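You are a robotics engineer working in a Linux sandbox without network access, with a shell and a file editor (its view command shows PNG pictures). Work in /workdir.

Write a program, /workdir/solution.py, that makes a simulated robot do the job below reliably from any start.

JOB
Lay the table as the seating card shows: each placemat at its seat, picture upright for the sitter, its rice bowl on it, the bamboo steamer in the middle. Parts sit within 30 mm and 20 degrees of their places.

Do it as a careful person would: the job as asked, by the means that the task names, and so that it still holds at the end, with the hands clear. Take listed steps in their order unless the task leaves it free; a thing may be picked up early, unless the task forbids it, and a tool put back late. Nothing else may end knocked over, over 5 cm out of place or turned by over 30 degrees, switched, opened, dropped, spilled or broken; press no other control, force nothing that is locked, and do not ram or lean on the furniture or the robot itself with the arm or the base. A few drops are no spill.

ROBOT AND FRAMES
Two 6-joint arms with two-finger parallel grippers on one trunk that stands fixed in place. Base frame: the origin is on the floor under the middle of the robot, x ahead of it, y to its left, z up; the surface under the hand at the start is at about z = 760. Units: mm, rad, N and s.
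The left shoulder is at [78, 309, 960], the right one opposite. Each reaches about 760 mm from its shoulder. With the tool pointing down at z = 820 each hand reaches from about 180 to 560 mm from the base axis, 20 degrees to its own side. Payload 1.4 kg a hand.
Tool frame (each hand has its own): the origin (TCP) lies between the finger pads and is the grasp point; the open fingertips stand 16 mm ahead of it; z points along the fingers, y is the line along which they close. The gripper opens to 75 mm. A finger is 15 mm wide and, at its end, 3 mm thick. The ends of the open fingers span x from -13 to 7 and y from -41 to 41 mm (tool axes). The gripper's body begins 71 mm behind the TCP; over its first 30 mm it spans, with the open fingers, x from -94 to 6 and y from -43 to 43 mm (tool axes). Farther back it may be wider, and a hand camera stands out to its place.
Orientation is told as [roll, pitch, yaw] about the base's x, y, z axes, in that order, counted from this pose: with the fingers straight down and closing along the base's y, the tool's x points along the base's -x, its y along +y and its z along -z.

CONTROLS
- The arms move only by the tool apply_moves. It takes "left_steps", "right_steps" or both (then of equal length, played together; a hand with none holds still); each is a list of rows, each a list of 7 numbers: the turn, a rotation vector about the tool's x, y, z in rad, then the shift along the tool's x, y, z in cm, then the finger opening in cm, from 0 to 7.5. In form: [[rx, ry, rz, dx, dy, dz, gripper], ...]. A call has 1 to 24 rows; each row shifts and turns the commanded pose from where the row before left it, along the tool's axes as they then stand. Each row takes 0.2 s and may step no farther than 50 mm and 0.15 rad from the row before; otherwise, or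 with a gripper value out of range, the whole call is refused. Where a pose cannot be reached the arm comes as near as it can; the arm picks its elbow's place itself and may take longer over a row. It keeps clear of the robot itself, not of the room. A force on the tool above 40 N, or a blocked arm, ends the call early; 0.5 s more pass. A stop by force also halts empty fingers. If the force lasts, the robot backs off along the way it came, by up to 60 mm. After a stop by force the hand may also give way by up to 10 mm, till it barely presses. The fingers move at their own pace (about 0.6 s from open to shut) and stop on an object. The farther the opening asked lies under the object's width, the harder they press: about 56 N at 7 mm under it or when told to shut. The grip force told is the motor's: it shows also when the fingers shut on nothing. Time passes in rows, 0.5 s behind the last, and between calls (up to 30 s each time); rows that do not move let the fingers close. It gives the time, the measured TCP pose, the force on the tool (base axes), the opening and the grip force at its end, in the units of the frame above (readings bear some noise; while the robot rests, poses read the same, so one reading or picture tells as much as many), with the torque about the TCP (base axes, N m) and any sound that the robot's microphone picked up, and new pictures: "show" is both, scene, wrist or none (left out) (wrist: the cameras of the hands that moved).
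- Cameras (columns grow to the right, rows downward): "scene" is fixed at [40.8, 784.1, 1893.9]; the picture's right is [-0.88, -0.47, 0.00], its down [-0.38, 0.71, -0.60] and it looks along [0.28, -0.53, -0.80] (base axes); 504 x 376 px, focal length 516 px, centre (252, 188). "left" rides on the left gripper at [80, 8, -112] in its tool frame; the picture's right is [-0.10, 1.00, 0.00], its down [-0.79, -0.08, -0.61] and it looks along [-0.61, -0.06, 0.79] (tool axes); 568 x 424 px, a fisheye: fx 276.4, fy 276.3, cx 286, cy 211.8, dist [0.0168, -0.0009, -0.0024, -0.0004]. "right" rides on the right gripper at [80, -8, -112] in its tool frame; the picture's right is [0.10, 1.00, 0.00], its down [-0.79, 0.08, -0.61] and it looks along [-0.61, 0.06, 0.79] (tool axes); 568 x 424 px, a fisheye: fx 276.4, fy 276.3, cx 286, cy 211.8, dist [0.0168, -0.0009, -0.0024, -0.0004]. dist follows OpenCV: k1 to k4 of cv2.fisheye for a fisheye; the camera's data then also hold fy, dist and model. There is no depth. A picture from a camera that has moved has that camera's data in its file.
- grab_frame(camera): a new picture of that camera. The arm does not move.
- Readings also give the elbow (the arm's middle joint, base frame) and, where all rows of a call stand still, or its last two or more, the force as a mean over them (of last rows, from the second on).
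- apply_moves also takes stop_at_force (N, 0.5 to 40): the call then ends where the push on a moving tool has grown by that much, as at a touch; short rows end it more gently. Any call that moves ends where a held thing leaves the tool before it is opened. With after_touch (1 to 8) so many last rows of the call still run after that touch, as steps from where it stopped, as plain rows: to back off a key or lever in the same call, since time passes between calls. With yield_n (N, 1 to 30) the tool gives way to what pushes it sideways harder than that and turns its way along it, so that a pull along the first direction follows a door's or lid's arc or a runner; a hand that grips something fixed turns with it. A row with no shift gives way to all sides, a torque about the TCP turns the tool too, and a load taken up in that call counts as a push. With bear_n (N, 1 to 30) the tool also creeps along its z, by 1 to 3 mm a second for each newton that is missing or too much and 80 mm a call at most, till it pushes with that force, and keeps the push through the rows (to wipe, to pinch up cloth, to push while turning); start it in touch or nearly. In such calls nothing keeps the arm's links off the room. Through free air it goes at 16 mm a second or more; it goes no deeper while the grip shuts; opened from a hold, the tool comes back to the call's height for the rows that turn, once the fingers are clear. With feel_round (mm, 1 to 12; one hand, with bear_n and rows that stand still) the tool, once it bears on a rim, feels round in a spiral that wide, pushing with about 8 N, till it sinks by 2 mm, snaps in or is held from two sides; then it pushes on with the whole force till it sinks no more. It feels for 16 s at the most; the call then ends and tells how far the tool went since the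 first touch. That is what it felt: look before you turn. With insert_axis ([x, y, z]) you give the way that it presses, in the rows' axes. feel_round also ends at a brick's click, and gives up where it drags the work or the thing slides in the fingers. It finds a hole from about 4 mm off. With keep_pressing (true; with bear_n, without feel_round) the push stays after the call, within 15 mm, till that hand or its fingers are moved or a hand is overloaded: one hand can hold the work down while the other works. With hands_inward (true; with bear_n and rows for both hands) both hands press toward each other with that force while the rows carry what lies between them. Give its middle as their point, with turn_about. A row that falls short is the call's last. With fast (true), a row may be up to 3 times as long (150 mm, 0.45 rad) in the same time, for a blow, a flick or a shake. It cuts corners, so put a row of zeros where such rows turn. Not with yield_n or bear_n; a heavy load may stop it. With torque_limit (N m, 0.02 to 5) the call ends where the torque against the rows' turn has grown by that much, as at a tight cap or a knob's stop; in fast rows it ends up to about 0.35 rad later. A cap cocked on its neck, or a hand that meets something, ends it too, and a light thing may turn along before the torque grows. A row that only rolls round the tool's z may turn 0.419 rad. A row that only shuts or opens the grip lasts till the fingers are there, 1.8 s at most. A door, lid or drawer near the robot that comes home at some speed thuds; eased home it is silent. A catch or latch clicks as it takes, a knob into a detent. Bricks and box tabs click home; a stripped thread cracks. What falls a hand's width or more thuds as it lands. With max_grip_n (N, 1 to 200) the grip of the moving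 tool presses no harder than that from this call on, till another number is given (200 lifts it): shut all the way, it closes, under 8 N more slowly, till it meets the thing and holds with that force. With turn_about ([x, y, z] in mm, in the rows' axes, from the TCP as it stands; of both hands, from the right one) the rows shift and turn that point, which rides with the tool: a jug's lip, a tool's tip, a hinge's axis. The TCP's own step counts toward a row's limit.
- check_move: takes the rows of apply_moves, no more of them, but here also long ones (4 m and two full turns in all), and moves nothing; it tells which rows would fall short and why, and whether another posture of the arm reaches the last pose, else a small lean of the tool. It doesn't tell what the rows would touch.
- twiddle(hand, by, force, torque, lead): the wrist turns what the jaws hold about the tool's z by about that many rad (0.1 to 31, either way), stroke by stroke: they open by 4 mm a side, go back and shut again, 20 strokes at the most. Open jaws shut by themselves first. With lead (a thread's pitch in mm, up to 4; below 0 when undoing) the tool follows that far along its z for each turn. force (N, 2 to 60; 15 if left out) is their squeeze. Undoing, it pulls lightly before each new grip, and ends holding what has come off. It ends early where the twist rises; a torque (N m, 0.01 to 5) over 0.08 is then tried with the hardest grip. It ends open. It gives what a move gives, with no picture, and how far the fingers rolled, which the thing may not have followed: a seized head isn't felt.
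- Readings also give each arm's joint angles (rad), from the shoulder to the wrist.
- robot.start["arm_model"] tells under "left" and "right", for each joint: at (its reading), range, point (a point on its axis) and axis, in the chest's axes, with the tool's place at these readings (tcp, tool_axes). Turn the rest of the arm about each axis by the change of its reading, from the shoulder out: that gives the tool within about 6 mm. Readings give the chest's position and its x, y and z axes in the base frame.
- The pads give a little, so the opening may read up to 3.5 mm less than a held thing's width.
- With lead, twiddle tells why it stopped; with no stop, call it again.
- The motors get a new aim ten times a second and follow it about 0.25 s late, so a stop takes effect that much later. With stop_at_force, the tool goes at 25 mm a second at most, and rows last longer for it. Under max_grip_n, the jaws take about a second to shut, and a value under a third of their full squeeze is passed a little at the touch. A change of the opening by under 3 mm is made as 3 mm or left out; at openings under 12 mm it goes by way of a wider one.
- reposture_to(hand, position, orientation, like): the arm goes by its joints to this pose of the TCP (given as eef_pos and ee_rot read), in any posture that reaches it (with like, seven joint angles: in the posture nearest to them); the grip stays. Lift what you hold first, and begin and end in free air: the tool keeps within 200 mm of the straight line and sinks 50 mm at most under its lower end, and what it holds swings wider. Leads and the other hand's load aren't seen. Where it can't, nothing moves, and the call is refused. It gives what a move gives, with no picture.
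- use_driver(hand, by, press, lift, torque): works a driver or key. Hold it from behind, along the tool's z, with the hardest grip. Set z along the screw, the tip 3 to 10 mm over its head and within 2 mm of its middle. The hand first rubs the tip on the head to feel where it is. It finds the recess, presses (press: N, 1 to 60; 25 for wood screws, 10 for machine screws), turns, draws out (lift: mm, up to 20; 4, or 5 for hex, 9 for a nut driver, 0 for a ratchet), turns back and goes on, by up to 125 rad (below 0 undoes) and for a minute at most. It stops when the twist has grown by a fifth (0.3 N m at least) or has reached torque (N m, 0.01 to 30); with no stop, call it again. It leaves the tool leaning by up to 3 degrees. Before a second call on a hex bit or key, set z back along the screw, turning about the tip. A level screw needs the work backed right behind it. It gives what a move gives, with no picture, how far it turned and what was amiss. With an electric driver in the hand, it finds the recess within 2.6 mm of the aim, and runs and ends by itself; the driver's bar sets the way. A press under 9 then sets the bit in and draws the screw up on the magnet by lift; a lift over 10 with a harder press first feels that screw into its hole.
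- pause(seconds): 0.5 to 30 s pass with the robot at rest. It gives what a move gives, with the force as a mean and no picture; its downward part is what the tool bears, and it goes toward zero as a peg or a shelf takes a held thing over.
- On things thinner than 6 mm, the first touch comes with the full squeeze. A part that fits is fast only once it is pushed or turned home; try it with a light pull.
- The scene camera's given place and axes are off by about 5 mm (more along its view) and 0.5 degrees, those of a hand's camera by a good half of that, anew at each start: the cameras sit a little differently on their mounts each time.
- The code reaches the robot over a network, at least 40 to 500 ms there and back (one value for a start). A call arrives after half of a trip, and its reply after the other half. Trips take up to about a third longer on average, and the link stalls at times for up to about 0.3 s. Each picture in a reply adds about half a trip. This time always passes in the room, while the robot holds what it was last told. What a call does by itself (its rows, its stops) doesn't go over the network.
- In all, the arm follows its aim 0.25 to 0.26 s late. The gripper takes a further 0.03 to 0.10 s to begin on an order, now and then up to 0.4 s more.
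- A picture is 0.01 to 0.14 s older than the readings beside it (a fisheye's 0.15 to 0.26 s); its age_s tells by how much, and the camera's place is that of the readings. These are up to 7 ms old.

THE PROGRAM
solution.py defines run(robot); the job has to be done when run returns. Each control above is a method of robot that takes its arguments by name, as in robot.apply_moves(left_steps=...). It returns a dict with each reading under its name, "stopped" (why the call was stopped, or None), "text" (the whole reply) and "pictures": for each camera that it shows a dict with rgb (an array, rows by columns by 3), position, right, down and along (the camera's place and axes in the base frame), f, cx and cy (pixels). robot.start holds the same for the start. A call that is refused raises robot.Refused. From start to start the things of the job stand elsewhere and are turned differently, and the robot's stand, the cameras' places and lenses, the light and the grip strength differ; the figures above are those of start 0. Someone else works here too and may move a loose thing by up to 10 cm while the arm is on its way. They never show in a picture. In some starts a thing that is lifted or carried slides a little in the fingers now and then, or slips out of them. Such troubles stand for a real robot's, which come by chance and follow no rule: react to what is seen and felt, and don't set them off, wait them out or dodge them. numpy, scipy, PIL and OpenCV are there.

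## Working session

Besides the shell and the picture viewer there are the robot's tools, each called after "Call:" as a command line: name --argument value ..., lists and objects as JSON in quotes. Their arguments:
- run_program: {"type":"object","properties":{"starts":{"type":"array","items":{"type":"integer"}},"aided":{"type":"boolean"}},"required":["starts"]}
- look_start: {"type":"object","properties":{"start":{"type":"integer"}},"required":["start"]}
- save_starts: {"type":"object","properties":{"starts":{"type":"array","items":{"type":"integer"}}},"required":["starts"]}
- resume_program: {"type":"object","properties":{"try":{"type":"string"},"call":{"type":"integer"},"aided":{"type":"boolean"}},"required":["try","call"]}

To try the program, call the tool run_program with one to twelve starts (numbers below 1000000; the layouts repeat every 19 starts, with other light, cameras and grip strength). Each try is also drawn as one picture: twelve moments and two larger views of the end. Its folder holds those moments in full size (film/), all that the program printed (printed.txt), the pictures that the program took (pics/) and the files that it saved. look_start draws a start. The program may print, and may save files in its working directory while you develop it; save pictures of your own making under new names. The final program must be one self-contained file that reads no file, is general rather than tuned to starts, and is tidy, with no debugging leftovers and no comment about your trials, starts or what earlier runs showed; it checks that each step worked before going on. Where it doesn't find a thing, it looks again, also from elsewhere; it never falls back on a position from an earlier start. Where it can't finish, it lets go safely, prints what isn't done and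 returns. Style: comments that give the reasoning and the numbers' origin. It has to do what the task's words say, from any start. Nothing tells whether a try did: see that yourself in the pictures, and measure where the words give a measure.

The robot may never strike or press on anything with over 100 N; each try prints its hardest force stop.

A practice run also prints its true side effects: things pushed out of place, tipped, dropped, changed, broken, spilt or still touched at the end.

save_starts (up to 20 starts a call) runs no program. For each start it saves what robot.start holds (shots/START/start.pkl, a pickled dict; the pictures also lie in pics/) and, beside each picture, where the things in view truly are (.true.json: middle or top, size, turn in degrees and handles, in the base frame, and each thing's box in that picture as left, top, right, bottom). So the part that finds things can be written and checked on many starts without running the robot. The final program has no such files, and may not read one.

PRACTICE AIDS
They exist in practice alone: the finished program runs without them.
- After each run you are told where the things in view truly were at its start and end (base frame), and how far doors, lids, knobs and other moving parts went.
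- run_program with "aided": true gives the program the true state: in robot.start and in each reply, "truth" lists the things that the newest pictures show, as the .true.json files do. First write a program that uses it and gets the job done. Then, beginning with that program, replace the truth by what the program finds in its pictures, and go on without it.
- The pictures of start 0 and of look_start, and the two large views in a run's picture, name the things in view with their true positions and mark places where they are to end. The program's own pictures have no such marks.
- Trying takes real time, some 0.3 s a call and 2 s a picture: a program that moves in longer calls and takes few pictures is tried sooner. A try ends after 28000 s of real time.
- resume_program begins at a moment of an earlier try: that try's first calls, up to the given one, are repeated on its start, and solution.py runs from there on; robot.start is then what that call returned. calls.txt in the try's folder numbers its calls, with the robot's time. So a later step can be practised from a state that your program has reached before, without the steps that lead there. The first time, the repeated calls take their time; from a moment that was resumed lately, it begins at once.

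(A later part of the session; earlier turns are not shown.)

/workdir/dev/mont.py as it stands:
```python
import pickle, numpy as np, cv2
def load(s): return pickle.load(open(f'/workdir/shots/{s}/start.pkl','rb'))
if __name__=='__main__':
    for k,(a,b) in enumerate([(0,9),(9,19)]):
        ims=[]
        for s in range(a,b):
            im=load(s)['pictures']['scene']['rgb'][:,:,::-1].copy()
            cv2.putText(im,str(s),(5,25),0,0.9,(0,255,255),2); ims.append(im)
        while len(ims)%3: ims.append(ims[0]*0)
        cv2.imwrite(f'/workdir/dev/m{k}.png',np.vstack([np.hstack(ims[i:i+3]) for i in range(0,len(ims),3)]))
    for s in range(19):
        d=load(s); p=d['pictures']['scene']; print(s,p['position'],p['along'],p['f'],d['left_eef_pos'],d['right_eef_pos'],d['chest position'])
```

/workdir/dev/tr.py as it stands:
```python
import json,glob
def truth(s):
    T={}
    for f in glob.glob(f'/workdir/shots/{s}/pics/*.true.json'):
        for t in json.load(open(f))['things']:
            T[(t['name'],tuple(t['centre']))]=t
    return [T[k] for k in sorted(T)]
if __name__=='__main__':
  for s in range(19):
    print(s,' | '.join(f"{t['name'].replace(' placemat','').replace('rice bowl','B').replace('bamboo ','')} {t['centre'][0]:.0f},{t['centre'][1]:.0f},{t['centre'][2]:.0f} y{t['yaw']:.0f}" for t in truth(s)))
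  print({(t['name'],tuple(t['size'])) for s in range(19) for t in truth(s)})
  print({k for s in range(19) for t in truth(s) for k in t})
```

```bash
cd /workdir; cat dev/mock.py dev/mockall.sh dev/ds.py dev/brief.py; ls dev runs
```

```text
import sys
exec(open('/workdir/dev/ds.py').read())
exec(open('/workdir/dev/aided.py').read().split('class Spy')[0].replace('def DBG(*a): print(*a)',''))
src=open('/workdir/dev/aided.py').read(); exec(src[src.index('def foot_of'):src.index('def note')])
from mont import load
from tr import truth
import time
if os.path.exists('tables.pkl'): TABLES=pickle.load(open('tables.pkl','rb'))
else:
    TABLES={}
    for s in range(19):
        st=load(s); L=[View(st['pictures']['scene'])]+[View(st['pictures'][h],h,np.array(st[h+'_eef_pos'])) for h in SIDE]
        TABLES[s]=fit_views(L,Table([535,0,0.0,*TABLE_SIZE]),np.array([100,100,.2,5,5])).values; print(s,TABLES[s],np.degrees(TABLES[s][2]))
    pickle.dump(TABLES,open('tables.pkl','wb'))
CARDS={0:dict(centre=[824,-24],yaw=-85),3:dict(centre=[769,-125],yaw=-89)}
for s_,f in SURV.items():
    for e in pickle.load(open(f,'rb')):
        for t in e['truth'] or []:
            if 'card' in t['name']: CARDS[s_]=t
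def make(s):
    job=Job.__new__(Job); Job.__init__(job,type('R',(),dict(start=load(s))))
    table=Table(TABLES[s])
    seats=[Seat(table.to_base(np.array([-v,-u],float)),np.radians(y+87)+table.yaw,c,n) for n,(u,v,y,c) in PLAN.items()]
    sc=job.scene=Scene(table,None,seats,table.to_base(np.array([-27.,0])))
    for t in truth(s):
        xy=np.array(t['centre'][:2])
        if 'card' in t['name']: sc.card_foot=foot_of(t); job.card_home=xy; continue
        kind=t['name'].split()[-1].replace('placemat','mat')
        if kind not in SIZES: continue
        th=Thing(kind,xy); sc.things.append(th); th.z=t['centre'][2]
        if kind=='mat': th.seat=next(x for x in seats if x.picture==t['name'].split()[0]); th.heading=np.radians(t['yaw']+90)
    if sc.card_foot is None: t=CARDS.get(s,dict(centre=list(table.to_base(np.array([240.,0]))),yaw=-87)); sc.card_foot=foot_of(t); job.card_home=np.array(t['centre'][:2],float)
    bowls=sorted(sc.all('bowl'),key=lambda b:-b.xy[1])
    for b in bowls: b.colour='white'
    max(bowls[:3],key=lambda b:b.xy[1]-b.xy[0]).colour='green'; bowls[3].colour='blue'
    return job
def relate(sc):
    for m in sc.all('mat'): m.below=[o for o in sc.all('mat') if o.z<m.z and norm(o.xy-m.xy)<167]
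    for m in sc.all('mat'):
        if not m.below: m.z=762
def draw(sc,label):
    im=np.full((200,330,3),230,np.uint8); P=lambda xy:(int(165-xy[1]/4),int(240-xy[0]/4))
    cv2.polylines(im,[np.array([P(sc.table.to_base(np.array(c)*sc.table.size/2)) for c in ((1,1),(1,-1),(-1,-1),(-1,1))])],True,(0,0,200))
    cv2.line(im,P(sc.card_foot[0]),P(sc.card_foot[1]),(0,0,0),2)
    for s in sc.seats: cv2.circle(im,P(s.xy),21,(170,170,170))
    for t in sorted(sc.things,key=lambda t:t.z):
        cv2.circle(im,P(t.xy),int(t.radius/4),dict(mat=(200,200,120),bowl=(255,255,255),steamer=(80,160,200))[t.kind],-1); cv2.circle(im,P(t.xy),int(t.radius/4),(0,0,0))
        if t.kind=='mat': cv2.putText(im,t.seat.picture[:2],P(t.xy),0,.4,(0,0,0))
    cv2.putText(im,label,(2,12),0,.38,(0,0,0)); return im
def sim(s,verbose=False,seed=0):
    rng=np.random.default_rng(seed); job=make(s); sc=job.scene; log=[]; ims=[]; t0=time.time()
    cap={}
    G=globals()
    G['drag']=lambda arm,path,tilt,roll,level,depth: cap.update(k='drag',level=level)
    G['stroke']=lambda arm,c,h,amount,tilt,roll: cap.update(k='stroke',a=amount)
    G['nudge']=lambda arm,mat,d,rot,sink: cap.update(k='nudge',d=21*towards(d))
    G['carry']=lambda *a: cap.update(k='carry',rise=a[3])
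    G['push_card']=lambda arm,path,*a: cap.update(k='card',path=path)
    for n in range(90):
        relate(sc); step=next(filter(None,job.to_do()),None)
        if not step: break
        ims.append(draw(sc,f"{n} {step.label[:30]} {step.hand[0]}"))
        step.act(None); t=step.thing
        log.append({'drag':'d','stroke':'T','nudge':'n','carry':'C' if cap.get('rise',0)>50 else 'c','card':'K'}[cap['k']] if 'pull' not in step.label else 'p')
        if 'aside' in step.label: log[-1]='S'
        if 'turn a' in step.label: log[-1]='T'
        if 'park' in step.label: log[-1]={'c':'k','C':'H'}[log[-1]]
        if verbose: print(n,step.label,step.hand,t and (t.seat.picture if t.seat else t.kind),t and t.xy,step.end,t and t.seat and round(np.degrees(wrap(t.seat.heading-t.heading))),getattr(step,'info',''))
        if cap['k']=='drag':
            tu=getattr(step,'turned',0); d=(step.end-t.xy)*(1+.04*rng.normal())+rng.normal(0,3+12*abs(tu),2); t.xy=t.xy+d; t.heading+=rng.normal(0,.0003*norm(d))+tu*(1+.2*rng.normal())
            if cap['level']==2:
                for o in t.below: o.xy=o.xy+d
        elif cap['k']=='stroke': t.xy=step.end+rng.normal(0,6,2); t.heading+=cap['a']*rng.uniform(.7,1.05)
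        elif cap['k']=='nudge': t.xy=t.xy+cap['d']
        elif cap['k']=='carry': t.xy=step.end+rng.normal(0,4,2)
        else:
            foot=sc.card_foot; back=spin(unit(foot[0]-foot[1]),-QUARTER); mid=foot.mean(0)+62*back; lever=cap['path'][1]-mid; push=cap['path'][2]-cap['path'][1]
            shift=(180**2*push+lever*(lever@push))/(180**2+lever@lever); ang=(lever[0]*shift[1]-lever[1]*shift[0])/180**2
            sc.card_foot=mid+shift+spin(foot-mid,ang)
        if t: t.done=False
    ims.append(draw(sc,'end'))
    bad=[m.seat.picture for m in sc.all('mat') if norm(m.xy-m.seat.xy)>28 or abs(wrap(m.heading-m.seat.heading))>.3]+[b.colour for b,xy in job.bowl_places() if norm(b.xy-xy)>20]+['steamer']*int(norm(sc.all('steamer')[0].xy-sc.middle)>20)
    print(s,len(log),''.join(log),'BAD' if bad else 'ok',bad,'cardgap',[round(float(sc.card_gap(x.xy)-85)) for x in sc.seats[3:]],'%.0fs'%(time.time()-t0),flush=True)
    if verbose:
        ims=ims[:30]
        while len(ims)%5: ims.append(ims[0]*0)
        cv2.imwrite('a.png',np.vstack([np.hstack(ims[i:i+5]) for i in range(0,len(ims),5)]))
if __name__=='__main__':
    if sys.argv[1]=='v': sim(int(sys.argv[2]),True,int(sys.argv[3]) if len(sys.argv)>3 else 0)
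    else:
        for s in sys.argv[1:]: sim(int(s))
cd /workdir/dev; (OMP_NUM_THREADS=1 timeout 550 python3 mock.py 0 1 2 3 4 5 6 7 8 9 > /tmp/m1.txt 2>&1 & OMP_NUM_THREADS=1 timeout 550 python3 mock.py 10 11 12 13 14 15 16 17 18 > /tmp/m2.txt 2>&1; wait); cat /tmp/m1.txt /tmp/m2.txt
import pickle,glob,os
exec(''.join(open(f'/workdir/dev/src/{f}').read() for f in sorted(os.listdir('/workdir/dev/src')) if f.endswith('.py')))
def DBG(*a): pass
np.set_printoptions(precision=1,suppress=True,linewidth=200)
from types import SimpleNamespace as NS
def mk(p,hand,pos,bias=None): return View(p,NS(hand=hand,pos=np.array(pos,float),bias=np.zeros(6) if bias is None else bias))
def views_of(path):
    out=[]
    for e in pickle.load(open(path,'rb')):
        p=dict(e['pic']); p['rgb']=cv2.imdecode(p['rgb'],1)
        v=mk(p,e['hand'],e['pos'],e.get('bias')); v.tag=e['tag']; v.truth=e.get('truth'); v.entry=e; out.append(v)
    return out
SURV={int(f.split('start')[1].split('/')[0]):f for f in glob.glob('/workdir/runs/020_start*/survey.pkl')}
SURV=dict(sorted(SURV.items()))
def fit_table(vs): return fit_views([v for v in vs if v.tag!='card'],Table([545,0,0.0,*TABLE_SIZE]),np.array([100,100,.2,15,15]))
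def dataset(): return pickle.load(open('/workdir/dev/D.pkl','rb'))
def view_of(e,fit=True):
    p=dict(e['pic']); p['rgb']=cv2.imdecode(p['rgb'],1)
    v=mk(p,e['hand'],e['pos'],e.get('bias')); t=Table(e['table'])
    if fit: fit_views([v],t)
    return v,t
def sheet(ims,cols,name='a.png',f=1):
    ims=[cv2.resize(np.ascontiguousarray(i).astype(np.uint8),None,fx=f,fy=f,interpolation=cv2.INTER_AREA if f<1 else cv2.INTER_CUBIC) for i in ims]
    while len(ims)%cols: ims.append(ims[0]*0)
    cv2.imwrite('/workdir/dev/'+name,np.vstack([np.hstack(ims[i:i+cols]) for i in range(0,len(ims),cols)])[...,::-1])
def cards_of(D):
    cur={}
    for e in D:
        for t in e['truth'] or []:
            if 'card' in t['name']: cur.setdefault(e['run'],Card(t['centre'][:2],np.radians(t['yaw']+90)))
    st={}
    for e in D:
        for t in e['truth'] or []:
            if 'card' in t['name']: cur[e['run']]=Card(t['centre'][:2],np.radians(t['yaw']+90))
            if t['name'][-3:]=='mat' or 'steamer' in t['name']: st.setdefault(e['run'],{})[t['name']]=t
        e['card']=cur[e['run']]; e['state']=dict(st.get(e['run'],{}))
NAMES={(0,245):('cat',-87),(-497,11):('rabbit',-177),(497,11):('dog',3),(-277,-142):('pink',93),(277,-142):('brown',93)}
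def seats_of(D):
    # one reading per run (nearest usable card view), hidden parts tolerated
    import json
    im=cv2.imread('/workdir/runs/003_start0/pics/004_right.png')[...,::-1]; p=json.load(open('/workdir/runs/003_start0/pics/004_right.json')); p['rgb']=im
    R=np.array([p['right'],p['down'],p['along']]); 
    v=mk(p,'right',[540,-40,940.]); v.doubt[3:]=.05; t=Table(D[0]['table']); c=find_card(v,t); out={}
    for run in {e['run'] for e in D}:
        t=Table([e for e in D if e['run']==run][0]['table']); seats,mid=read_card(v,c,t)
        for s in seats:
            l=spin(s.xy-t.middle,-t.yaw); s.name,s.yaw=NAMES[min(NAMES,key=lambda k:norm(np.array([-k[1],-k[0]])-l))]
        out[run]=seats
    return out
import sys,re
f=sys.argv[1]; a=int(sys.argv[2]) if len(sys.argv)>2 else 0; b=int(sys.argv[3]) if len(sys.argv)>3 else 999
import os
t=open(f+'/dbg.txt' if os.path.exists(f+'/dbg.txt') else f+'/printed.txt').read()
t=re.sub(r'(\d)\.(?=[ \]])',r'\1',t); t=re.sub(r'(\d+)\.\d(?=[ \]])',r'\1',t); t=re.sub(r'\[ +','[',t); t=re.sub(r' +',' ',t); t=t.replace(' ]',']')
for i,blk in enumerate(t.split('STEP ')[1:]):
    if not a<=i<b: continue
    L=blk.split('\n'); h=L[0]
    for x,y in (('drag a mat to its seat','drag'),('nudge a mat over the one below','nudge'),('pull a mat off the pile','pull'),('carry a bowl to its place','bowl'),('carry a steamer to its place','steamer'),('drag a mat aside','aside'),('ease the card off a seat','card'),(' left ',' L '),(' right ',' R '),('askew ','a')): h=h.replace(x,y)
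    h=re.sub(r' rolls.*','',h); h=re.sub(r'press \[.*?\]','rho',h)
    out=[]
    for l in L[1:]:
        if 'seen' in l[:7]: out.append(re.sub(r' (bear )?placemat| off expected by|seen |rice |bamboo | tilt 0| z 762| z 789','',l).strip())
        elif l.startswith(('Could',' HIND',' !')): out.append(l[:330])
    print(i,h,'=>','; '.join(out))
dev:
D.pkl
V.pkl
a.png
aided.py
brief.py
build.sh
build_x.sh
cam.py
ds.py
e1.py
e2.py
e3.py
kin.py
m0.png
m1.png
mkds.py
mkds2.py
mock.py
mockall.sh
mont.py
src
t1.py
t10.py
t11.py
t12.py
t13.py
t14.py
t15.py
t16.py
t17.py
t18.py
t19.py
t2.py
t20.py
t21.py
t22.py
t23.py
t24.py
t25.py
t26.py
t27.py
t28.py
t29.py
t3.py
t30.py
t31.py
t32.py
t33.py
t34.py
t35.py
t4.py
t5.py
t6.py
t7.py
t8.py
t9.py
tables.pkl
tr.py
xl2.py
xlib.py

runs:
002_start1
003_start0
004_start0
005_start0
006_start0
007_start0
008_start0
009_start0
010_start0
011_start0
012_start0
013_start0
014_start0
015_start0
016_start0
017_start0
018_start1
019_start0
019_start1
019_start2
019_start3
020_start1
020_start10
020_start12
020_start15
020_start16
020_start18
020_start2
020_start4
020_start5
020_start8
021_start0
022_start0
023_start0
024_start0
025_start0
025_start12
025_start16
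025_start4
025_start7
025_start8
026_start0
027_start0
```

View /workdir/start0/pics/000_scene.png

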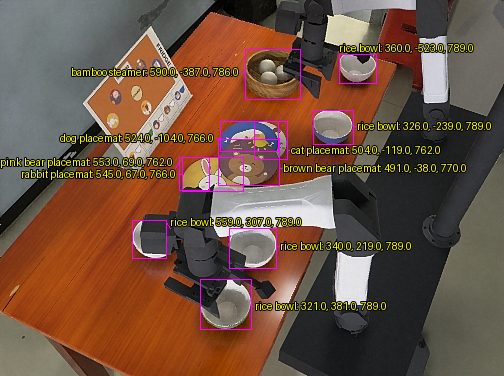

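```bash
cd /workdir; cat dev/t24.py dev/t25.py; echo ------; cat dev/t27.py dev/t28.py; echo -----; cat dev/t22.py; echo ----; cat dev/e3.py
```

```text
exec(open('ds.py').read())
import sys,time
D=dataset(); cards_of(D); R=[]
for n,e in enumerate(D):
    if n%2!=int(sys.argv[1]) or e['tag']=='card' or not e['truth']: continue
    v,t=view_of(e); F=find_tall(v,t,e['card'])
    T=[(x['name'].split()[-1],np.array(x['centre'][:2])) for x in e['truth'] if x['name'].split()[-1] in('bowl','steamer')]
    for f in F:
        d=min([(norm(xy-f.xy),i) for i,(k,xy) in enumerate(T) if k==f.kind]+[(999,-1)])
        R.append((n,f.kind,e['tag'],f.merit,f.shown,d[0],norm(at_height(f.xy,815)-v.eye),*f.xy))
    for k,xy in T:
        rim=at_height(xy+SIZES[k][0]*towards(AROUND),815)[None]; sh=(v.sample(v.clear,rim)>0).mean(); dist=norm(at_height(xy,815)-v.eye)
        if sh>.6 and dist<650 and not any(f.kind==k and norm(f.xy-xy)<25 for f in F): R.append((n,k,e['tag'],-1,sh,0,dist,*xy))
pickle.dump(R,open(f'/tmp/R{sys.argv[1]}.pkl','wb'))
import pickle,numpy as np
R=pickle.load(open('/tmp/R0.pkl','rb'))+pickle.load(open('/tmp/R1.pkl','rb'))
for k in('bowl','steamer'):
    A=np.array([(r[0],r[2]=='hover')+r[3:] for r in R if r[1]==k],float)
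    ok=A[(A[:,2]>0)&(A[:,4]<30)]; bad=A[(A[:,2]>0)&(A[:,4]>=30)]; miss=A[A[:,2]<0]
    print(k,len(ok),len(bad),len(miss))
    for lo,hi in((0,250),(250,400),(400,500),(500,600),(600,800)):
        m=(ok[:,5]>lo)&(ok[:,5]<=hi)&(ok[:,3]>.7)
        if m.any(): print(' dist',lo,m.sum(),'err',np.percentile(ok[m,4],[50,90,100]).round(1),'merit',np.percentile(ok[m,2],[0,10,50]).round(2))
    np.set_printoptions(precision=2,suppress=True,linewidth=200)
    print('bad',bad[np.argsort(-bad[:,2])][:14]); print('miss',miss[:14])
------
exec(open('ds.py').read())
import sys,time
D=dataset(); cards_of(D)
if sys.argv[1]=='0':
    DBG=print; seats_of(D[:1]); DBG=lambda *a:0
S=seats_of(D); R=[]
for n,e in enumerate(D):
    if n%2!=int(sys.argv[1]) or e['tag']=='card' or not e['truth']: continue
    v,t=view_of(e); F=find_tall(v,t,e['card']); M=find_mats(v,t,e['card'],F,S[e['run']])
    for m in M: m.nb=[M.index(b) for b in m.below]
    R.append((n,v.eye,[dict(kind=f.kind,xy=f.xy,shown=f.shown,merit=f.merit) for f in F],[dict(xy=m.xy,shown=m.shown,merit=m.merit,name=m.seat and m.seat.name,yaw=m.seat and m.seat.yaw-np.degrees(m.askew),fits=[(a,S[e['run']][i].name) for a,b,i in m.fits],w=m.weight,below=m.nb) for m in M]))
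pickle.dump(R,open(f'/tmp/M{sys.argv[1]}.pkl','wb'))
exec(open('ds.py').read())
D=dataset(); cards_of(D)
R=sorted(pickle.load(open('/tmp/M0.pkl','rb'))+pickle.load(open('/tmp/M1.pkl','rb')),key=lambda r:r[0])
rows=[]; false=[]; wrong=[]; miss=[]; order=[]
for n,eye,F,M in R:
    e=D[n]; T=[t for k,t in e['state'].items() if k[-3:]=='mat']; now={t['name'] for t in e['truth']}
    C=np.array([[min(norm(m['xy']-t['centre'][:2]),60)+(15 if m['name'] and m['name']!=t['name'].split()[0] else 0)-5*(m['name']==t['name'].split()[0]) for t in T] for m in M]).reshape(len(M),len(T))
    got={}
    for i,j in zip(*linear_sum_assignment(C)):
        if C[i,j]<40: got[i]=T[j]
    for i,m in enumerate(M):
        dist=norm(at_height(m['xy'],764)-eye)
        if i not in got: false.append((n,e['tag'],round(float(m["merit"]),2),round(float(m['shown']),2),round(dist),m['name'],round(float(m["w"]),2))); continue
        t=got[i]; nm=t['name'].split()[0]
        if m['name'] and m['name']!=nm: wrong.append((n,nm,m['name'],m['w'],m['fits'][:2]))
        rows.append((n,list(NAMES.values()).index([x for x in NAMES.values() if x[0]==nm][0]),dist,m['shown'],m['merit'],m['w'],norm(m['xy']-t['centre'][:2]),np.degrees(wrap(np.radians(m['yaw']-t['yaw']))) if m['name']==nm else np.nan,dict((b,a) for a,b in m['fits'])[nm],min(a for a,b in m['fits'] if b!=nm)))
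        for b in m['below']:
            if b in got and got[b]['centre'][2]>t['centre'][2]: order.append((n,nm,got[b]['name'][:4],round(float(m['shown']),2),round(float(M[b]['shown']),2)))
    v=None
    for t in T:
        if t not in got.values() and norm(np.array(t['centre'])-eye)<560:
            v=v or view_of(e)[0]; sh=(v.sample(v.clear,at_height(t['centre'][:2]+85*towards(AROUND),764)[None])>0).mean()
            if sh>.75: miss.append((n,t['name'][:4],round(float(sh),2),round(norm(np.array(t['centre'])-eye))))
A=np.array(rows); np.set_printoptions(precision=2,suppress=True,linewidth=200)
print(len(A),'false',len(false),false[:25]); print('wrong',wrong); print('order',len(order),order[:20]); print('miss',len(miss),miss[:40])
for k,(nm,_) in enumerate(NAMES.values()):
    a=A[(A[:,1]==k)&(A[:,5]>.7)&(A[:,2]<600)]
    if len(a): print(nm,len(a),'err',np.percentile(a[:,6],[50,90,100]),'yaw',np.nanpercentile(a[:,7],[0,10,50,90,100]),'unnamed',np.isnan(a[:,7]).sum(),'own',np.percentile(a[:,8],[50,90,100]),'other',np.percentile(a[:,9],[0,10,50]),'merit',np.percentile(a[:,4],[0,10,50]))
-----
exec(open('ds.py').read())
import time
D=dataset(); cards={}
for e in D:
    for t in e['truth'] or []:
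        if 'card' in t['name']: cards.setdefault(e['run'],np.array(t['centre'][:2]+[t['yaw']+90]))
ims=[]
for e in D:
    if e['tag'] in('card','far') or (e['i']<6 and e['run'][:3]=='025'):
        v,t=view_of(e); t0=time.time(); c=find_card(v,t)
        if c is None and e['tag']!='card': continue
        print(e['run'],e['i'],e['tag'],list(v.edges),c and np.r_[c.xy,np.degrees(c.yaw)]-cards[e['run']],'%.1fs'%(time.time()-t0))
        if c and e['tag']=='card' and e['run'][:3]=='025':
            g=np.stack(np.meshgrid(np.arange(400,-700,-2.),np.arange(700,-800,-2.),indexing='ij'),-1)
            im=v.sample(v.rgb*v.clear[...,None],c.on_plan(g)).astype(np.uint8).copy()
            for n,(u,w) in dict(a=(0,245),b=(0,27),c=(-497,11),d=(497,11),e=(-277,-142),f=(277,-142)).items(): cv2.circle(im,(int((700+u)/2),int((400+w)/2)),42,(0,255,0))
            cv2.rectangle(im,(40,25),(660,375),(0,255,0)); ims.append(im)
sheet(ims[:4],2)
----
np.set_printoptions(precision=0, suppress=True, linewidth=200)
def DBG(*a):
    if 'HIND' in a[0]: print(*a)
def run(robot):
    arms={h:Arm(robot,h) for h in SIDE}
    def tr(cam):
        return {t['name'].split()[0]:np.array(t['centre'][:2]+[t['yaw']]) for t in robot.grab_frame(camera=cam)['truth'] if 'mat' in t['name']}
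    arms['left'].travel(rest_pose('left'),75); arms['right'].travel(rest_pose('right'),75)
    T=dict(cat=np.array([504.,-119,-24]),rabbit=np.array([544.,67,-154]),pink=np.array([553.,69,91]),dog=np.array([524.,-104,51]),brown=np.array([359.,-1,-166]))
    for hand,up,low,d,rho,depth,L in TRIALS:
        arm=arms[hand]; off=T[up][:2]-T[low][:2]; p=T[up][:2]+rho*unit(off)
        path=resample(np.array([p,p+L*towards(d)]),10)
        rolls=bearing(path-shoulder(hand)); 
        # finger's long side along the radius
        r0=wrap(2*(bearing(p-shoulder(hand))-bearing(off)))/2
        rolls=rolls-rolls[0]+r0
        tilt=TILTS[reaches(hand,*tip_pose(hand,path,TOP+8,TILTS[:,None],rolls)).all(-1).argmax()]
        drag(arm,path,tilt,rolls,2,depth); arm.travel(look_pose(hand,T[low][:2]),75)
        N=tr(hand); arm.travel(rest_pose(hand),75); print(up,'offset',norm(off).round(),'rho',rho,'depth',depth,'tilt',tilt,'r0',round(r0,1),'pull',L*towards(d),{k:N[k]-T[k] for k in N if k in (up,low) or np.abs(N[k]-T[k]).max()>1}); T.update(N)
TRIALS=[('left','rabbit','pink',2.0,80,14,60),('left','rabbit','pink',1.6,80,14,60),('left','rabbit','pink',1.3,78,14,60),
        ('right','dog','cat',-0.3,78,14,60),('right','dog','cat',-0.8,76,14,60)]
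```

```bash
cd /workdir; cat runs/026_start0/printed.txt | tail -12; echo; cat runs/027_start0/printed.txt | tail -12; python3 dev/brief.py runs/025_start0 0 60 | cut -c1-260
```

```text
Traceback (most recent call last):
  File "solution.py", line 875, in run
    arm=arms[hand]; off=T[up][:2]-T[low][:2]; p=T[up][:2]+rho*unit(off)
                                  ~^^^^^
KeyError: 'pink'

rabbit offset 9.0 rho 80 depth 14 tilt 0.05 r0 -0.8 pull [-25.  55.] {'rabbit': array([-29.,  -6., 330.]), 'pink': array([-1.,  1., -3.])}
rabbit offset 38.0 rho 80 depth 14 tilt 0.0 r0 -0.8 pull [-2. 60.] {'rabbit': array([ -2.,  20., -10.]), 'pink': array([-1.,  1.,  0.]), 'brown': array([-1., 14.,  6.])}
rabbit offset 39.0 rho 78 depth 14 tilt 0.0 r0 -0.2 pull [16. 58.] {'rabbit': array([-15.,  12., -38.]), 'pink': array([ 1.,  0., -2.]), 'brown': array([-6.,  8.,  8.])}
dog offset 25.0 rho 78 depth 14 tilt 0.65 r0 -0.2 pull [ 57. -18.] {'cat': array([0., 0., 0.]), 'dog': array([-1.,  2., -2.])}
dog offset 25.0 rho 76 depth 14 tilt 0.55 r0 -0.3 pull [ 42. -43.] {'cat': array([-1.,  0., -1.]), 'dog': array([ 13.,  27., -47.])}
0 park a bowl L bowl [559 307] t=22 to [363 524]  => bowl [2 -3]
1 park a bowl R bowl [326 -239] t=56 to [301 -180]  => bowl [-6 9]
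2 park a steamer R steamer [590 -387] t=83 to [361 -347]  =>  HINDERED time: 110.8; Could not park a steamer: right arm: out of reach; steamer [84 -1] z 786
3 pull L brown [491 -38] a-105 t=116 to [359 9]  => brown [54 -27] z 768 tilt 4 turned -5
4 pull L brown [414 -18] a-100 t=142 to [357 2]  => brown [1 -3] turned 1
5 nudge R rabbit [544 67] a-23 t=162 to [544 87]  => cat [-1 -5] turned -2; rabbit [1 -8] z 766 turned 1; dog [-3 -6] z 766 turned -5
6 nudge L rabbit [545 79] a-24 t=194 to [548 98]  => cat [-1 -8] turned 1; rabbit [5 15] z 766 turned -2; pink [2 7] turned 0; dog [-2 -25] z 766 turned 1
7 pull L rabbit [554 114] a-22 t=219 to [554 264]  => rabbit [-6 -2] turned -3; pink [0 6] turned 0
8 drag L rabbit [548 262] a-19 t=242 to [525 488] turn -19 rho 52 tilt 0.00 => rabbit [3 18] turned -2
9 drag L pink [555 80] a2 t=263 to [690 277] turn 2 rho 15 tilt 0.50 => pink [3 0] turned -1
10 turn a mat L rabbit [529 507] a-17 t=287 to [517 442] turn -17 rho 75 tilt 0.25 => rabbit [21 8] turned -31
11 drag L rabbit [539 451] a14 t=309 to [525 488] turn 14 rho 75 tilt 0.25 => rabbit [-0 4] turned 15
12 nudge R dog [519 -135] a-44 t=328 to [525 -153]  => cat [3 -7] turned -1; dog [4 -7] z 766 turned 1
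13 nudge R dog [530 -161] a-45 t=356 to [542 -176]  => cat [5 -5] turned 0; dog [5 -7] z 766 turned -2
14 pull R dog [548 -184] a-43 t=376 to [595 -315]  => cat [8 -20] turned 2; dog [8 5] turned -6
15 drag R dog [604 -310] a-37 t=397 to [580 -503] turn -36 rho 64 tilt 0.45 => dog [5 2] turned -47
16 aside R cat [518 -164] a-63 t=420 to [492 -179] turn -0 rho 0 tilt 0.00 => cat [3 0] turned 0
17 drag L brown [359 -1] a-101 t=441 to [567 14] turn -41 rho 75 tilt 0.30 => brown [33 -1] turned -16
18 turn a mat R brown [601 13] a-85 t=469 to [451 18] turn -64 rho 75 tilt 0.50 => brown [55 2] turned -47
19 drag R brown [507 21] a-38 t=497 to [679 -193] turn -18 rho 52 tilt 0.60 => brown [0 16] turned -20
20 drag R brown [679 -177] a-18 t=523 to [720 -275] turn -16 rho 75 tilt 0.50 => brown [-4 37] turned 8
21 turn a mat R brown [716 -238] a-26 t=546 to [659 -300] turn -26 rho 75 tilt 0.45 => brown [16 3] turned -29
22 drag R brown [675 -297] a3 t=564 to [720 -275] turn 3 rho 75 tilt 0.40 => brown [6 0] turned 3
23 drag R cat [496 -179] a-63 t=585 to [318 -20] turn -63 rho 75 tilt 0.00 => cat [2 22] turned -60
24 drag R cat [321 2] a-3 t=613 to [318 -20] turn -3 rho 64 tilt 0.00 => cat [3 0] turned -2
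25 bowl R bowl [360 -523] t=631 to [720 -275]  => bowl [4 -6] z 793
26 bowl L bowl [365 521] t=669 to [690 277]  => bowl [-2 6] z 793
27 bowl R bowl [295 -171] t=706 to [580 -503]  => bowl [8 -1] z 793
28 bowl L bowl [321 381] t=744 to [525 488]  => bowl [3 -2] z 793
29 bowl L bowl [340 219] t=774 to [318 -20]  => bowl [15 0] z 793
30 bowl L bowl [334 -20] t=804 to [318 -20]  => bowl [17 0] z 793
31 bowl L bowl [336 -20] t=830 to [318 -20]  => bowl [14 -2] z 793
32 bowl L bowl [333 -23] t=855 to [318 -20]  => bowl [19 5] z 793
33 bowl L bowl [338 -15] t=880 to [318 -20]  => bowl [14 -1] z 793
34 bowl L bowl [333 -22] t=906 to [318 -20]  => bowl [15 -2] z 793
35 bowl L bowl [334 -23] t=931 to [318 -20]  => bowl [19 5] z 793
36 bowl L bowl [338 -15] t=956 to [318 -20]  => bowl [12 -0] z 793
37 bowl L bowl [331 -21] t=980 to [318 -20]  => bowl [15 -0] z 793
38 bowl L bowl [334 -21] t=1005 to [318 -20]  => bowl [14 3] z 793
39 bowl L bowl [333 -17] t=1030 to [318 -20]  => bowl [16 4] z 793
40 bowl L bowl [335 -16] t=1056 to [318 -20]  => Could not carry a bowl to its place: the fingers met something above the bowl's rim
41 bowl L bowl [335 -16] t=1067 to [318 -20]  => bowl [16 -0] z 793
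42 bowl L bowl [335 -21] t=1092 to [318 -20]  => bowl [17 -1] z 793
43 bowl L bowl [336 -22] t=1116 to [318 -20]  => bowl [18 -2] z 793
44 bowl L bowl [337 -23] t=1142 to [318 -20]  => bowl [16 4] z 793
45 bowl L bowl [335 -16] t=1167 to [318 -20]  => bowl [15 -0] z 793
46 bowl L bowl [334 -21] t=1192 to [318 -20]  => bowl [15 -2] z 793
47 bowl L bowl [334 -23] t=1218 to [318 -20]  => bowl [19 10] z 793
48 bowl L bowl [338 -10] t=1243 to [318 -20]  => bowl [18 5] z 793
49 bowl L bowl [337 -15] t=1268 to [318 -20]  => bowl [18 1] z 793
50 bowl L bowl [337 -19] t=1293 to [318 -20]  => bowl [15 1] z 793
51 bowl L bowl [334 -19] t=1318 to [318 -20]  => bowl [12 -0] z 793
52 bowl L bowl [331 -21] t=1343 to [318 -20]  => bowl [16 -4] z 793
53 bowl L bowl [335 -25] t=1368 to [318 -20]  => bowl [15 0] z 793
54 bowl L bowl [334 -20] t=1393 to [318 -20]  => bowl [18 -0] z 793
```

```bash
cd /workdir/dev; (OMP_NUM_THREADS=1 python3 t24.py 0 & OMP_NUM_THREADS=1 python3 t24.py 1; wait); python3 t25.py; cat mkds2.py
```

```text
bowl 347 2 5
 dist 0 21 err [ 5.1 10.5 11.7] merit [0.4  0.44 0.57]
 dist 250 83 err [ 4.4  8.7 13.4] merit [0.38 0.47 0.6 ]
 dist 400 48 err [ 8.  10.4 14.7] merit [0.4  0.46 0.58]
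 dist 500 39 err [ 7.6 10.6 20.2] merit [0.37 0.43 0.57]
 dist 600 31 err [10.8 20.4 25.6] merit [0.22 0.28 0.47]
bad [[  34.      0.      0.22    0.46   34.9   709.6   348.01 -555.78]
 [  30.      1.      0.21    1.     30.24  629.82  332.51  248.3 ]]
miss [[ 30.     1.    -1.     1.     0.   602.84 340.   219.  ]
 [ 66.     1.    -1.     0.78   0.   594.51 688.   284.  ]
 [ 70.     1.    -1.     0.72   0.   594.04 688.   284.  ]
 [210.     0.    -1.     0.64   0.   387.75 546.   325.  ]
 [282.     0.    -1.     0.68   0.   283.54 280.   454.  ]]
steamer 91 0 0
 dist 0 7 err [4.6 8.4 9.8] merit [0.45 0.49 0.59]
 dist 250 31 err [4.  7.3 9.1] merit [0.47 0.48 0.58]
 dist 400 6 err [ 7.4 12.  15.4] merit [0.41 0.47 0.55]
 dist 500 11 err [ 5.7 11.7 12.3] merit [0.38 0.42 0.44]
 dist 600 8 err [ 6.  11.5 16.3] merit [0.26 0.3  0.35]
bad []
miss []
exec(open('ds.py').read())
from mont import load
import time
D=dataset()
for run in dict.fromkeys(e['run'] for e in D):
    E=[e for e in D if e['run']==run]; st=load(int(run.split('start')[1])); t0=time.time()
    for e in E: e['bias']=None
    first=E[:4] if run[:3]!='020' else [e for e in E if e['tag'] in('far','end')][:4]
    vs=[View(st['pictures']['scene'])]+[mk(st['pictures'][h],h,st[h+'_eef_pos']) for h in SIDE]+[view_of(e,False)[0] for e in first]
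    t=fit_views(vs); B={v.hand:v.bias for v in vs}
    print(run,t.middle,round(np.degrees(t.yaw),1),t.size,'old',E[0]['table'][:2],[list(v.edges) for v in vs],[round(v.strain(t)) for v in vs],*[np.r_[B[h][:3],np.degrees(B[h][3:])] for h in SIDE],'%.0fs'%(time.time()-t0))
    for e in E:
        e['table']=t.values; e['bias']=B[e['hand']]; v,_=view_of(e); B[e['hand']]=B[e['hand']]+(0.2*v.change if not e['tag']=='hover' else 0)
pickle.dump(D,open('D.pkl','wb'))
```

```bash
cd /workdir; python3 dev/brief.py runs/025_start16 0 34 | cut -c1-200; grep -h -A1 HINDERED runs/025_start*/printed.txt | cut -c1-420 | head -12
```

```text
0 park a bowl L bowl [459 338] t=19 to [325 528]  => bowl [-3 9]
1 park a bowl R bowl [255 -256] t=48 to [257 -186]  => bowl [-4 6]
2 park a steamer R steamer [499 -340] t=71 to [308 -354]  => steamer [11 -5] z 786
3 card R card to [742 -236]  => 
4 card R card to [757 -235]  => 
5 pull L brown [416 -33] a-111 t=128 to [278 -8]  =>  HINDERED time: 142.9; Could not pull a mat off the pile: left arm: out of reach; brown [-17 -4] turned -7
6 nudge L rabbit [460 77] a-29 t=147 to [472 92]  => rabbit [0 3] z 766 turned 2
7 nudge L rabbit [473 96] a-31 t=163 to [485 111]  => rabbit [-5 1] z 766 turned 3; pink [-21 -21] turned 3
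8 pull L rabbit [480 113] a-34 t=181 to [502 241]  => rabbit [5 19] turned 2
9 drag L rabbit [508 260] a-36 t=201 to [475 484] turn -36 rho 64 tilt 0.00 => rabbit [5 35] turned -23
10 drag L rabbit [481 520] a-13 t=220 to [475 484] turn -12 rho 75 tilt 0.15 => rabbit [-0 -5] turned -15
11 nudge R dog [455 -96] a-54 t=238 to [472 -106]  => cat [-3 2] turned -1; pink [-3 2] turned -1; dog [-25 15] z 766 turned 0
12 nudge R dog [447 -91] a-54 t=267 to [464 -101]  => cat [-20 7] turned -3; pink [-7 5] turned -3; dog [-36 16] z 766 turned -3
13 nudge R dog [428 -85] a-51 t=293 to [446 -91]  => cat [24 -8] turned 3; pink [8 -4] turned 4; dog [5 -0] z 766 turned 3
14 nudge R dog [452 -92] a-54 t=320 to [464 -107]  => cat [-15 17] turned -1; pink [-11 16] turned -2; dog [-28 32] z 766 turned -1
15 nudge R dog [436 -75] a-53 t=345 to [453 -85]  => cat [-12 5] turned -1; pink [-5 3] turned -1; brown [-2 2] turned 0; dog [-28 15] z 766 turned -1
16 nudge R dog [425 -70] a-52 t=370 to [437 -54]  => cat [4 6] turned 0; pink [3 6] turned 2
17 nudge R dog [436 -55] a-52 t=391 to [448 -39]  => cat [10 12] turned 1; pink [3 12] turned 3
18 nudge R dog [448 -40] a-52 t=415 to [460 -24]  => cat [10 15] turned 0; pink [4 15] turned 4; dog [-0 2] z 766 turned 1
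19 nudge R dog [460 -22] a-53 t=435 to [472 -6]  => cat [4 5] turned 0; pink [2 5] turned 1; dog [-2 -0] z 766 turned 1
20 nudge R dog [470 -7] a-54 t=457 to [482 8]  => cat [7 11] turned 0; pink [3 11] turned 2; dog [-3 -0] z 766 turned 2
21 nudge R dog [479 8] a-56 t=480 to [491 23]  => cat [8 10] turned 1; pink [2 11] turned 4; dog [-4 -4] z 766 turned 0
22 pull L dog [487 19] a-56 t=497 to [628 187]  => dog [32 17] turned 11
23 aside R cat [454 -31] a-68 t=522 to [529 -40] turn 0 rho 15 tilt 0.10 => cat [-2 5] turned 4
24 drag R brown [259 -11] a-104 t=542 to [513 -235] turn -82 rho 75 tilt 0.10 => cat [34 -8] turned 16; brown [38 -58] turned -19
25 turn a mat R brown [552 -294] a-85 t=570 to [688 -341] turn -47 rho 75 tilt 0.55 => brown [4 4] turned -57
26 drag R brown [692 -337] a-28 t=588 to [675 -278] turn -27 rho 75 tilt 0.25 => brown [1 -3] turned -30
27 turn a mat R cat [561 -43] a-88 t=606 to [410 -57] turn -65 rho 75 tilt 0.25 => cat [45 -39] turned -94
28 drag R cat [456 -97] a6 t=628 to [272 -25] turn 6 rho 35 tilt 0.00 => cat [-3 -6] turned 3
29 aside L dog [661 205] a-67 t=648 to [656 508] turn -0 rho 15 tilt 0.50 => dog [2 25] turned 0
30 drag L pink [445 139] a-20 t=677 to [641 274] turn -19 rho 52 tilt 0.15 => pink [5 -3] turned -40
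31 turn a mat L pink [647 271] a20 t=698 to [571 262] turn 20 rho 75 tilt 0.25 => pink [-3 1] turned 23
32 drag L pink [568 264] a-3 t=715 to [641 274] turn -2 rho 52 tilt 0.15 => pink [10 -4] turned -1
33 aside L rabbit [475 479] a2 t=734 to [466 516] turn 0 rho 0 tilt 0.00 => 
  HINDERED time: 110.8
left_eef_pos: [363.2, 396.2, 981.2]
--
  HINDERED time: 94.0
left_eef_pos: [363.4, 393.9, 985.4]
--
  HINDERED time: 142.9
left_eef_pos: [211.8, -7.4, 779.0]
```

```bash
cd /workdir; grep -h -i -B1 -A12 "HINDERED" runs/025_start0/printed.txt | cut -c1-300 | head -40; grep -i "reach" runs/025_start*/calls.txt | cut -c1-300 | head; head -c 1500 runs/025_start0/calls.txt
```

```text
  set [-1.3  0.4 -3. ] width 4.4
  HINDERED time: 110.8
left_eef_pos: [363.2, 396.2, 981.2]
left_ee_rot: [-0.005, -0.065, 0.3]
left_wrist_force: [0.5, 0.2, 0.2]
left_mean force: [0.61, 0.31, 0.21]
left_wrist_torque: [-0.03, 0.02, 0.02]
left_width: 75.1
left_grasp_force: 0.0
left_joint angles: [-0.309, 0.286, 0.0, 1.482, 1.309, 1.566, -0.009]
left_elbow: [150.0, 329.0, 1212.7]
right_eef_pos: [275.1, -354.8, 800.8]
right_ee_rot: [0.009, -0.005, -1.494]
right_wri [-24.4   7.9 127.5 177.    1.7  60.8]
1 2.1 s apply_moves
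2 4.2 s apply_moves
3 4.4 s grab_frame
4 7.5 s apply_moves
5 7.8 s grab_frame
6 11.0 s apply_moves
7 12.6 s apply_moves
8 12.9 s grab_frame
9 16.0 s apply_moves
10 16.3 s grab_frame
11 18.9 s apply_moves
12 19.1 s grab_frame
13 21.5 s apply_moves
14 21.8 s grab_frame
15 24.9 s apply_moves
16 27.1 s apply_moves
17 27.4 s grab_frame
18 29.3 s apply_moves
19 30.3 s apply_moves
20 32.7 s apply_moves
21 35.9 s apply_moves
22 37.4 s apply_moves
23 39.2 s apply_moves
24 44.8 s apply_moves
25 46.0 s apply_moves
26 47.3 s apply_moves
27 49.9 s apply_moves
28 51.1 s apply_moves
29 52.7 s apply_moves
30 53.9 s apply_moves
31 56.3 s apply_moves
32 56.6 s grab_frame
33 58.4 s apply_moves
34 60.4 s apply_moves
35 60.7 s grab_frame
36 62.6 s apply_moves
37 63.6 s apply_moves
38 66.0 s apply_moves
39 69.4 s apply_moves
40 70.4 s apply_moves
41 72.2 s apply_moves
42 74.0 s apply_moves
43 75.4 s apply_moves
44 77.4 s apply_moves
45 78.6 s apply_moves
46 80.2 s apply_moves
47 81.4 s apply_moves
48 83.2 s apply_moves
49 83.5 s grab_frame
50 87.5 s apply_moves
51 87.8 s grab_frame
52 89.7 s apply_moves
53 90.7 s apply_moves
54 93.1 s apply_moves
55 96.2 s apply_moves
56 97.7 s apply_moves
57 99.4 s apply_moves
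58 104.6 s apply_moves
59 106.2 s apply_moves
60 108.8 s apply_moves
61 110.8 s apply_moves
62 112.6 s apply_moves
63 115.6 s apply_moves
64 115.9 s grab_frame
65 117.3 s apply_moves
66 121.4 s apply_moves
67 123.0 s apply_moves
68 125.2 s apply_moves
69 126.4 s apply_mo
```

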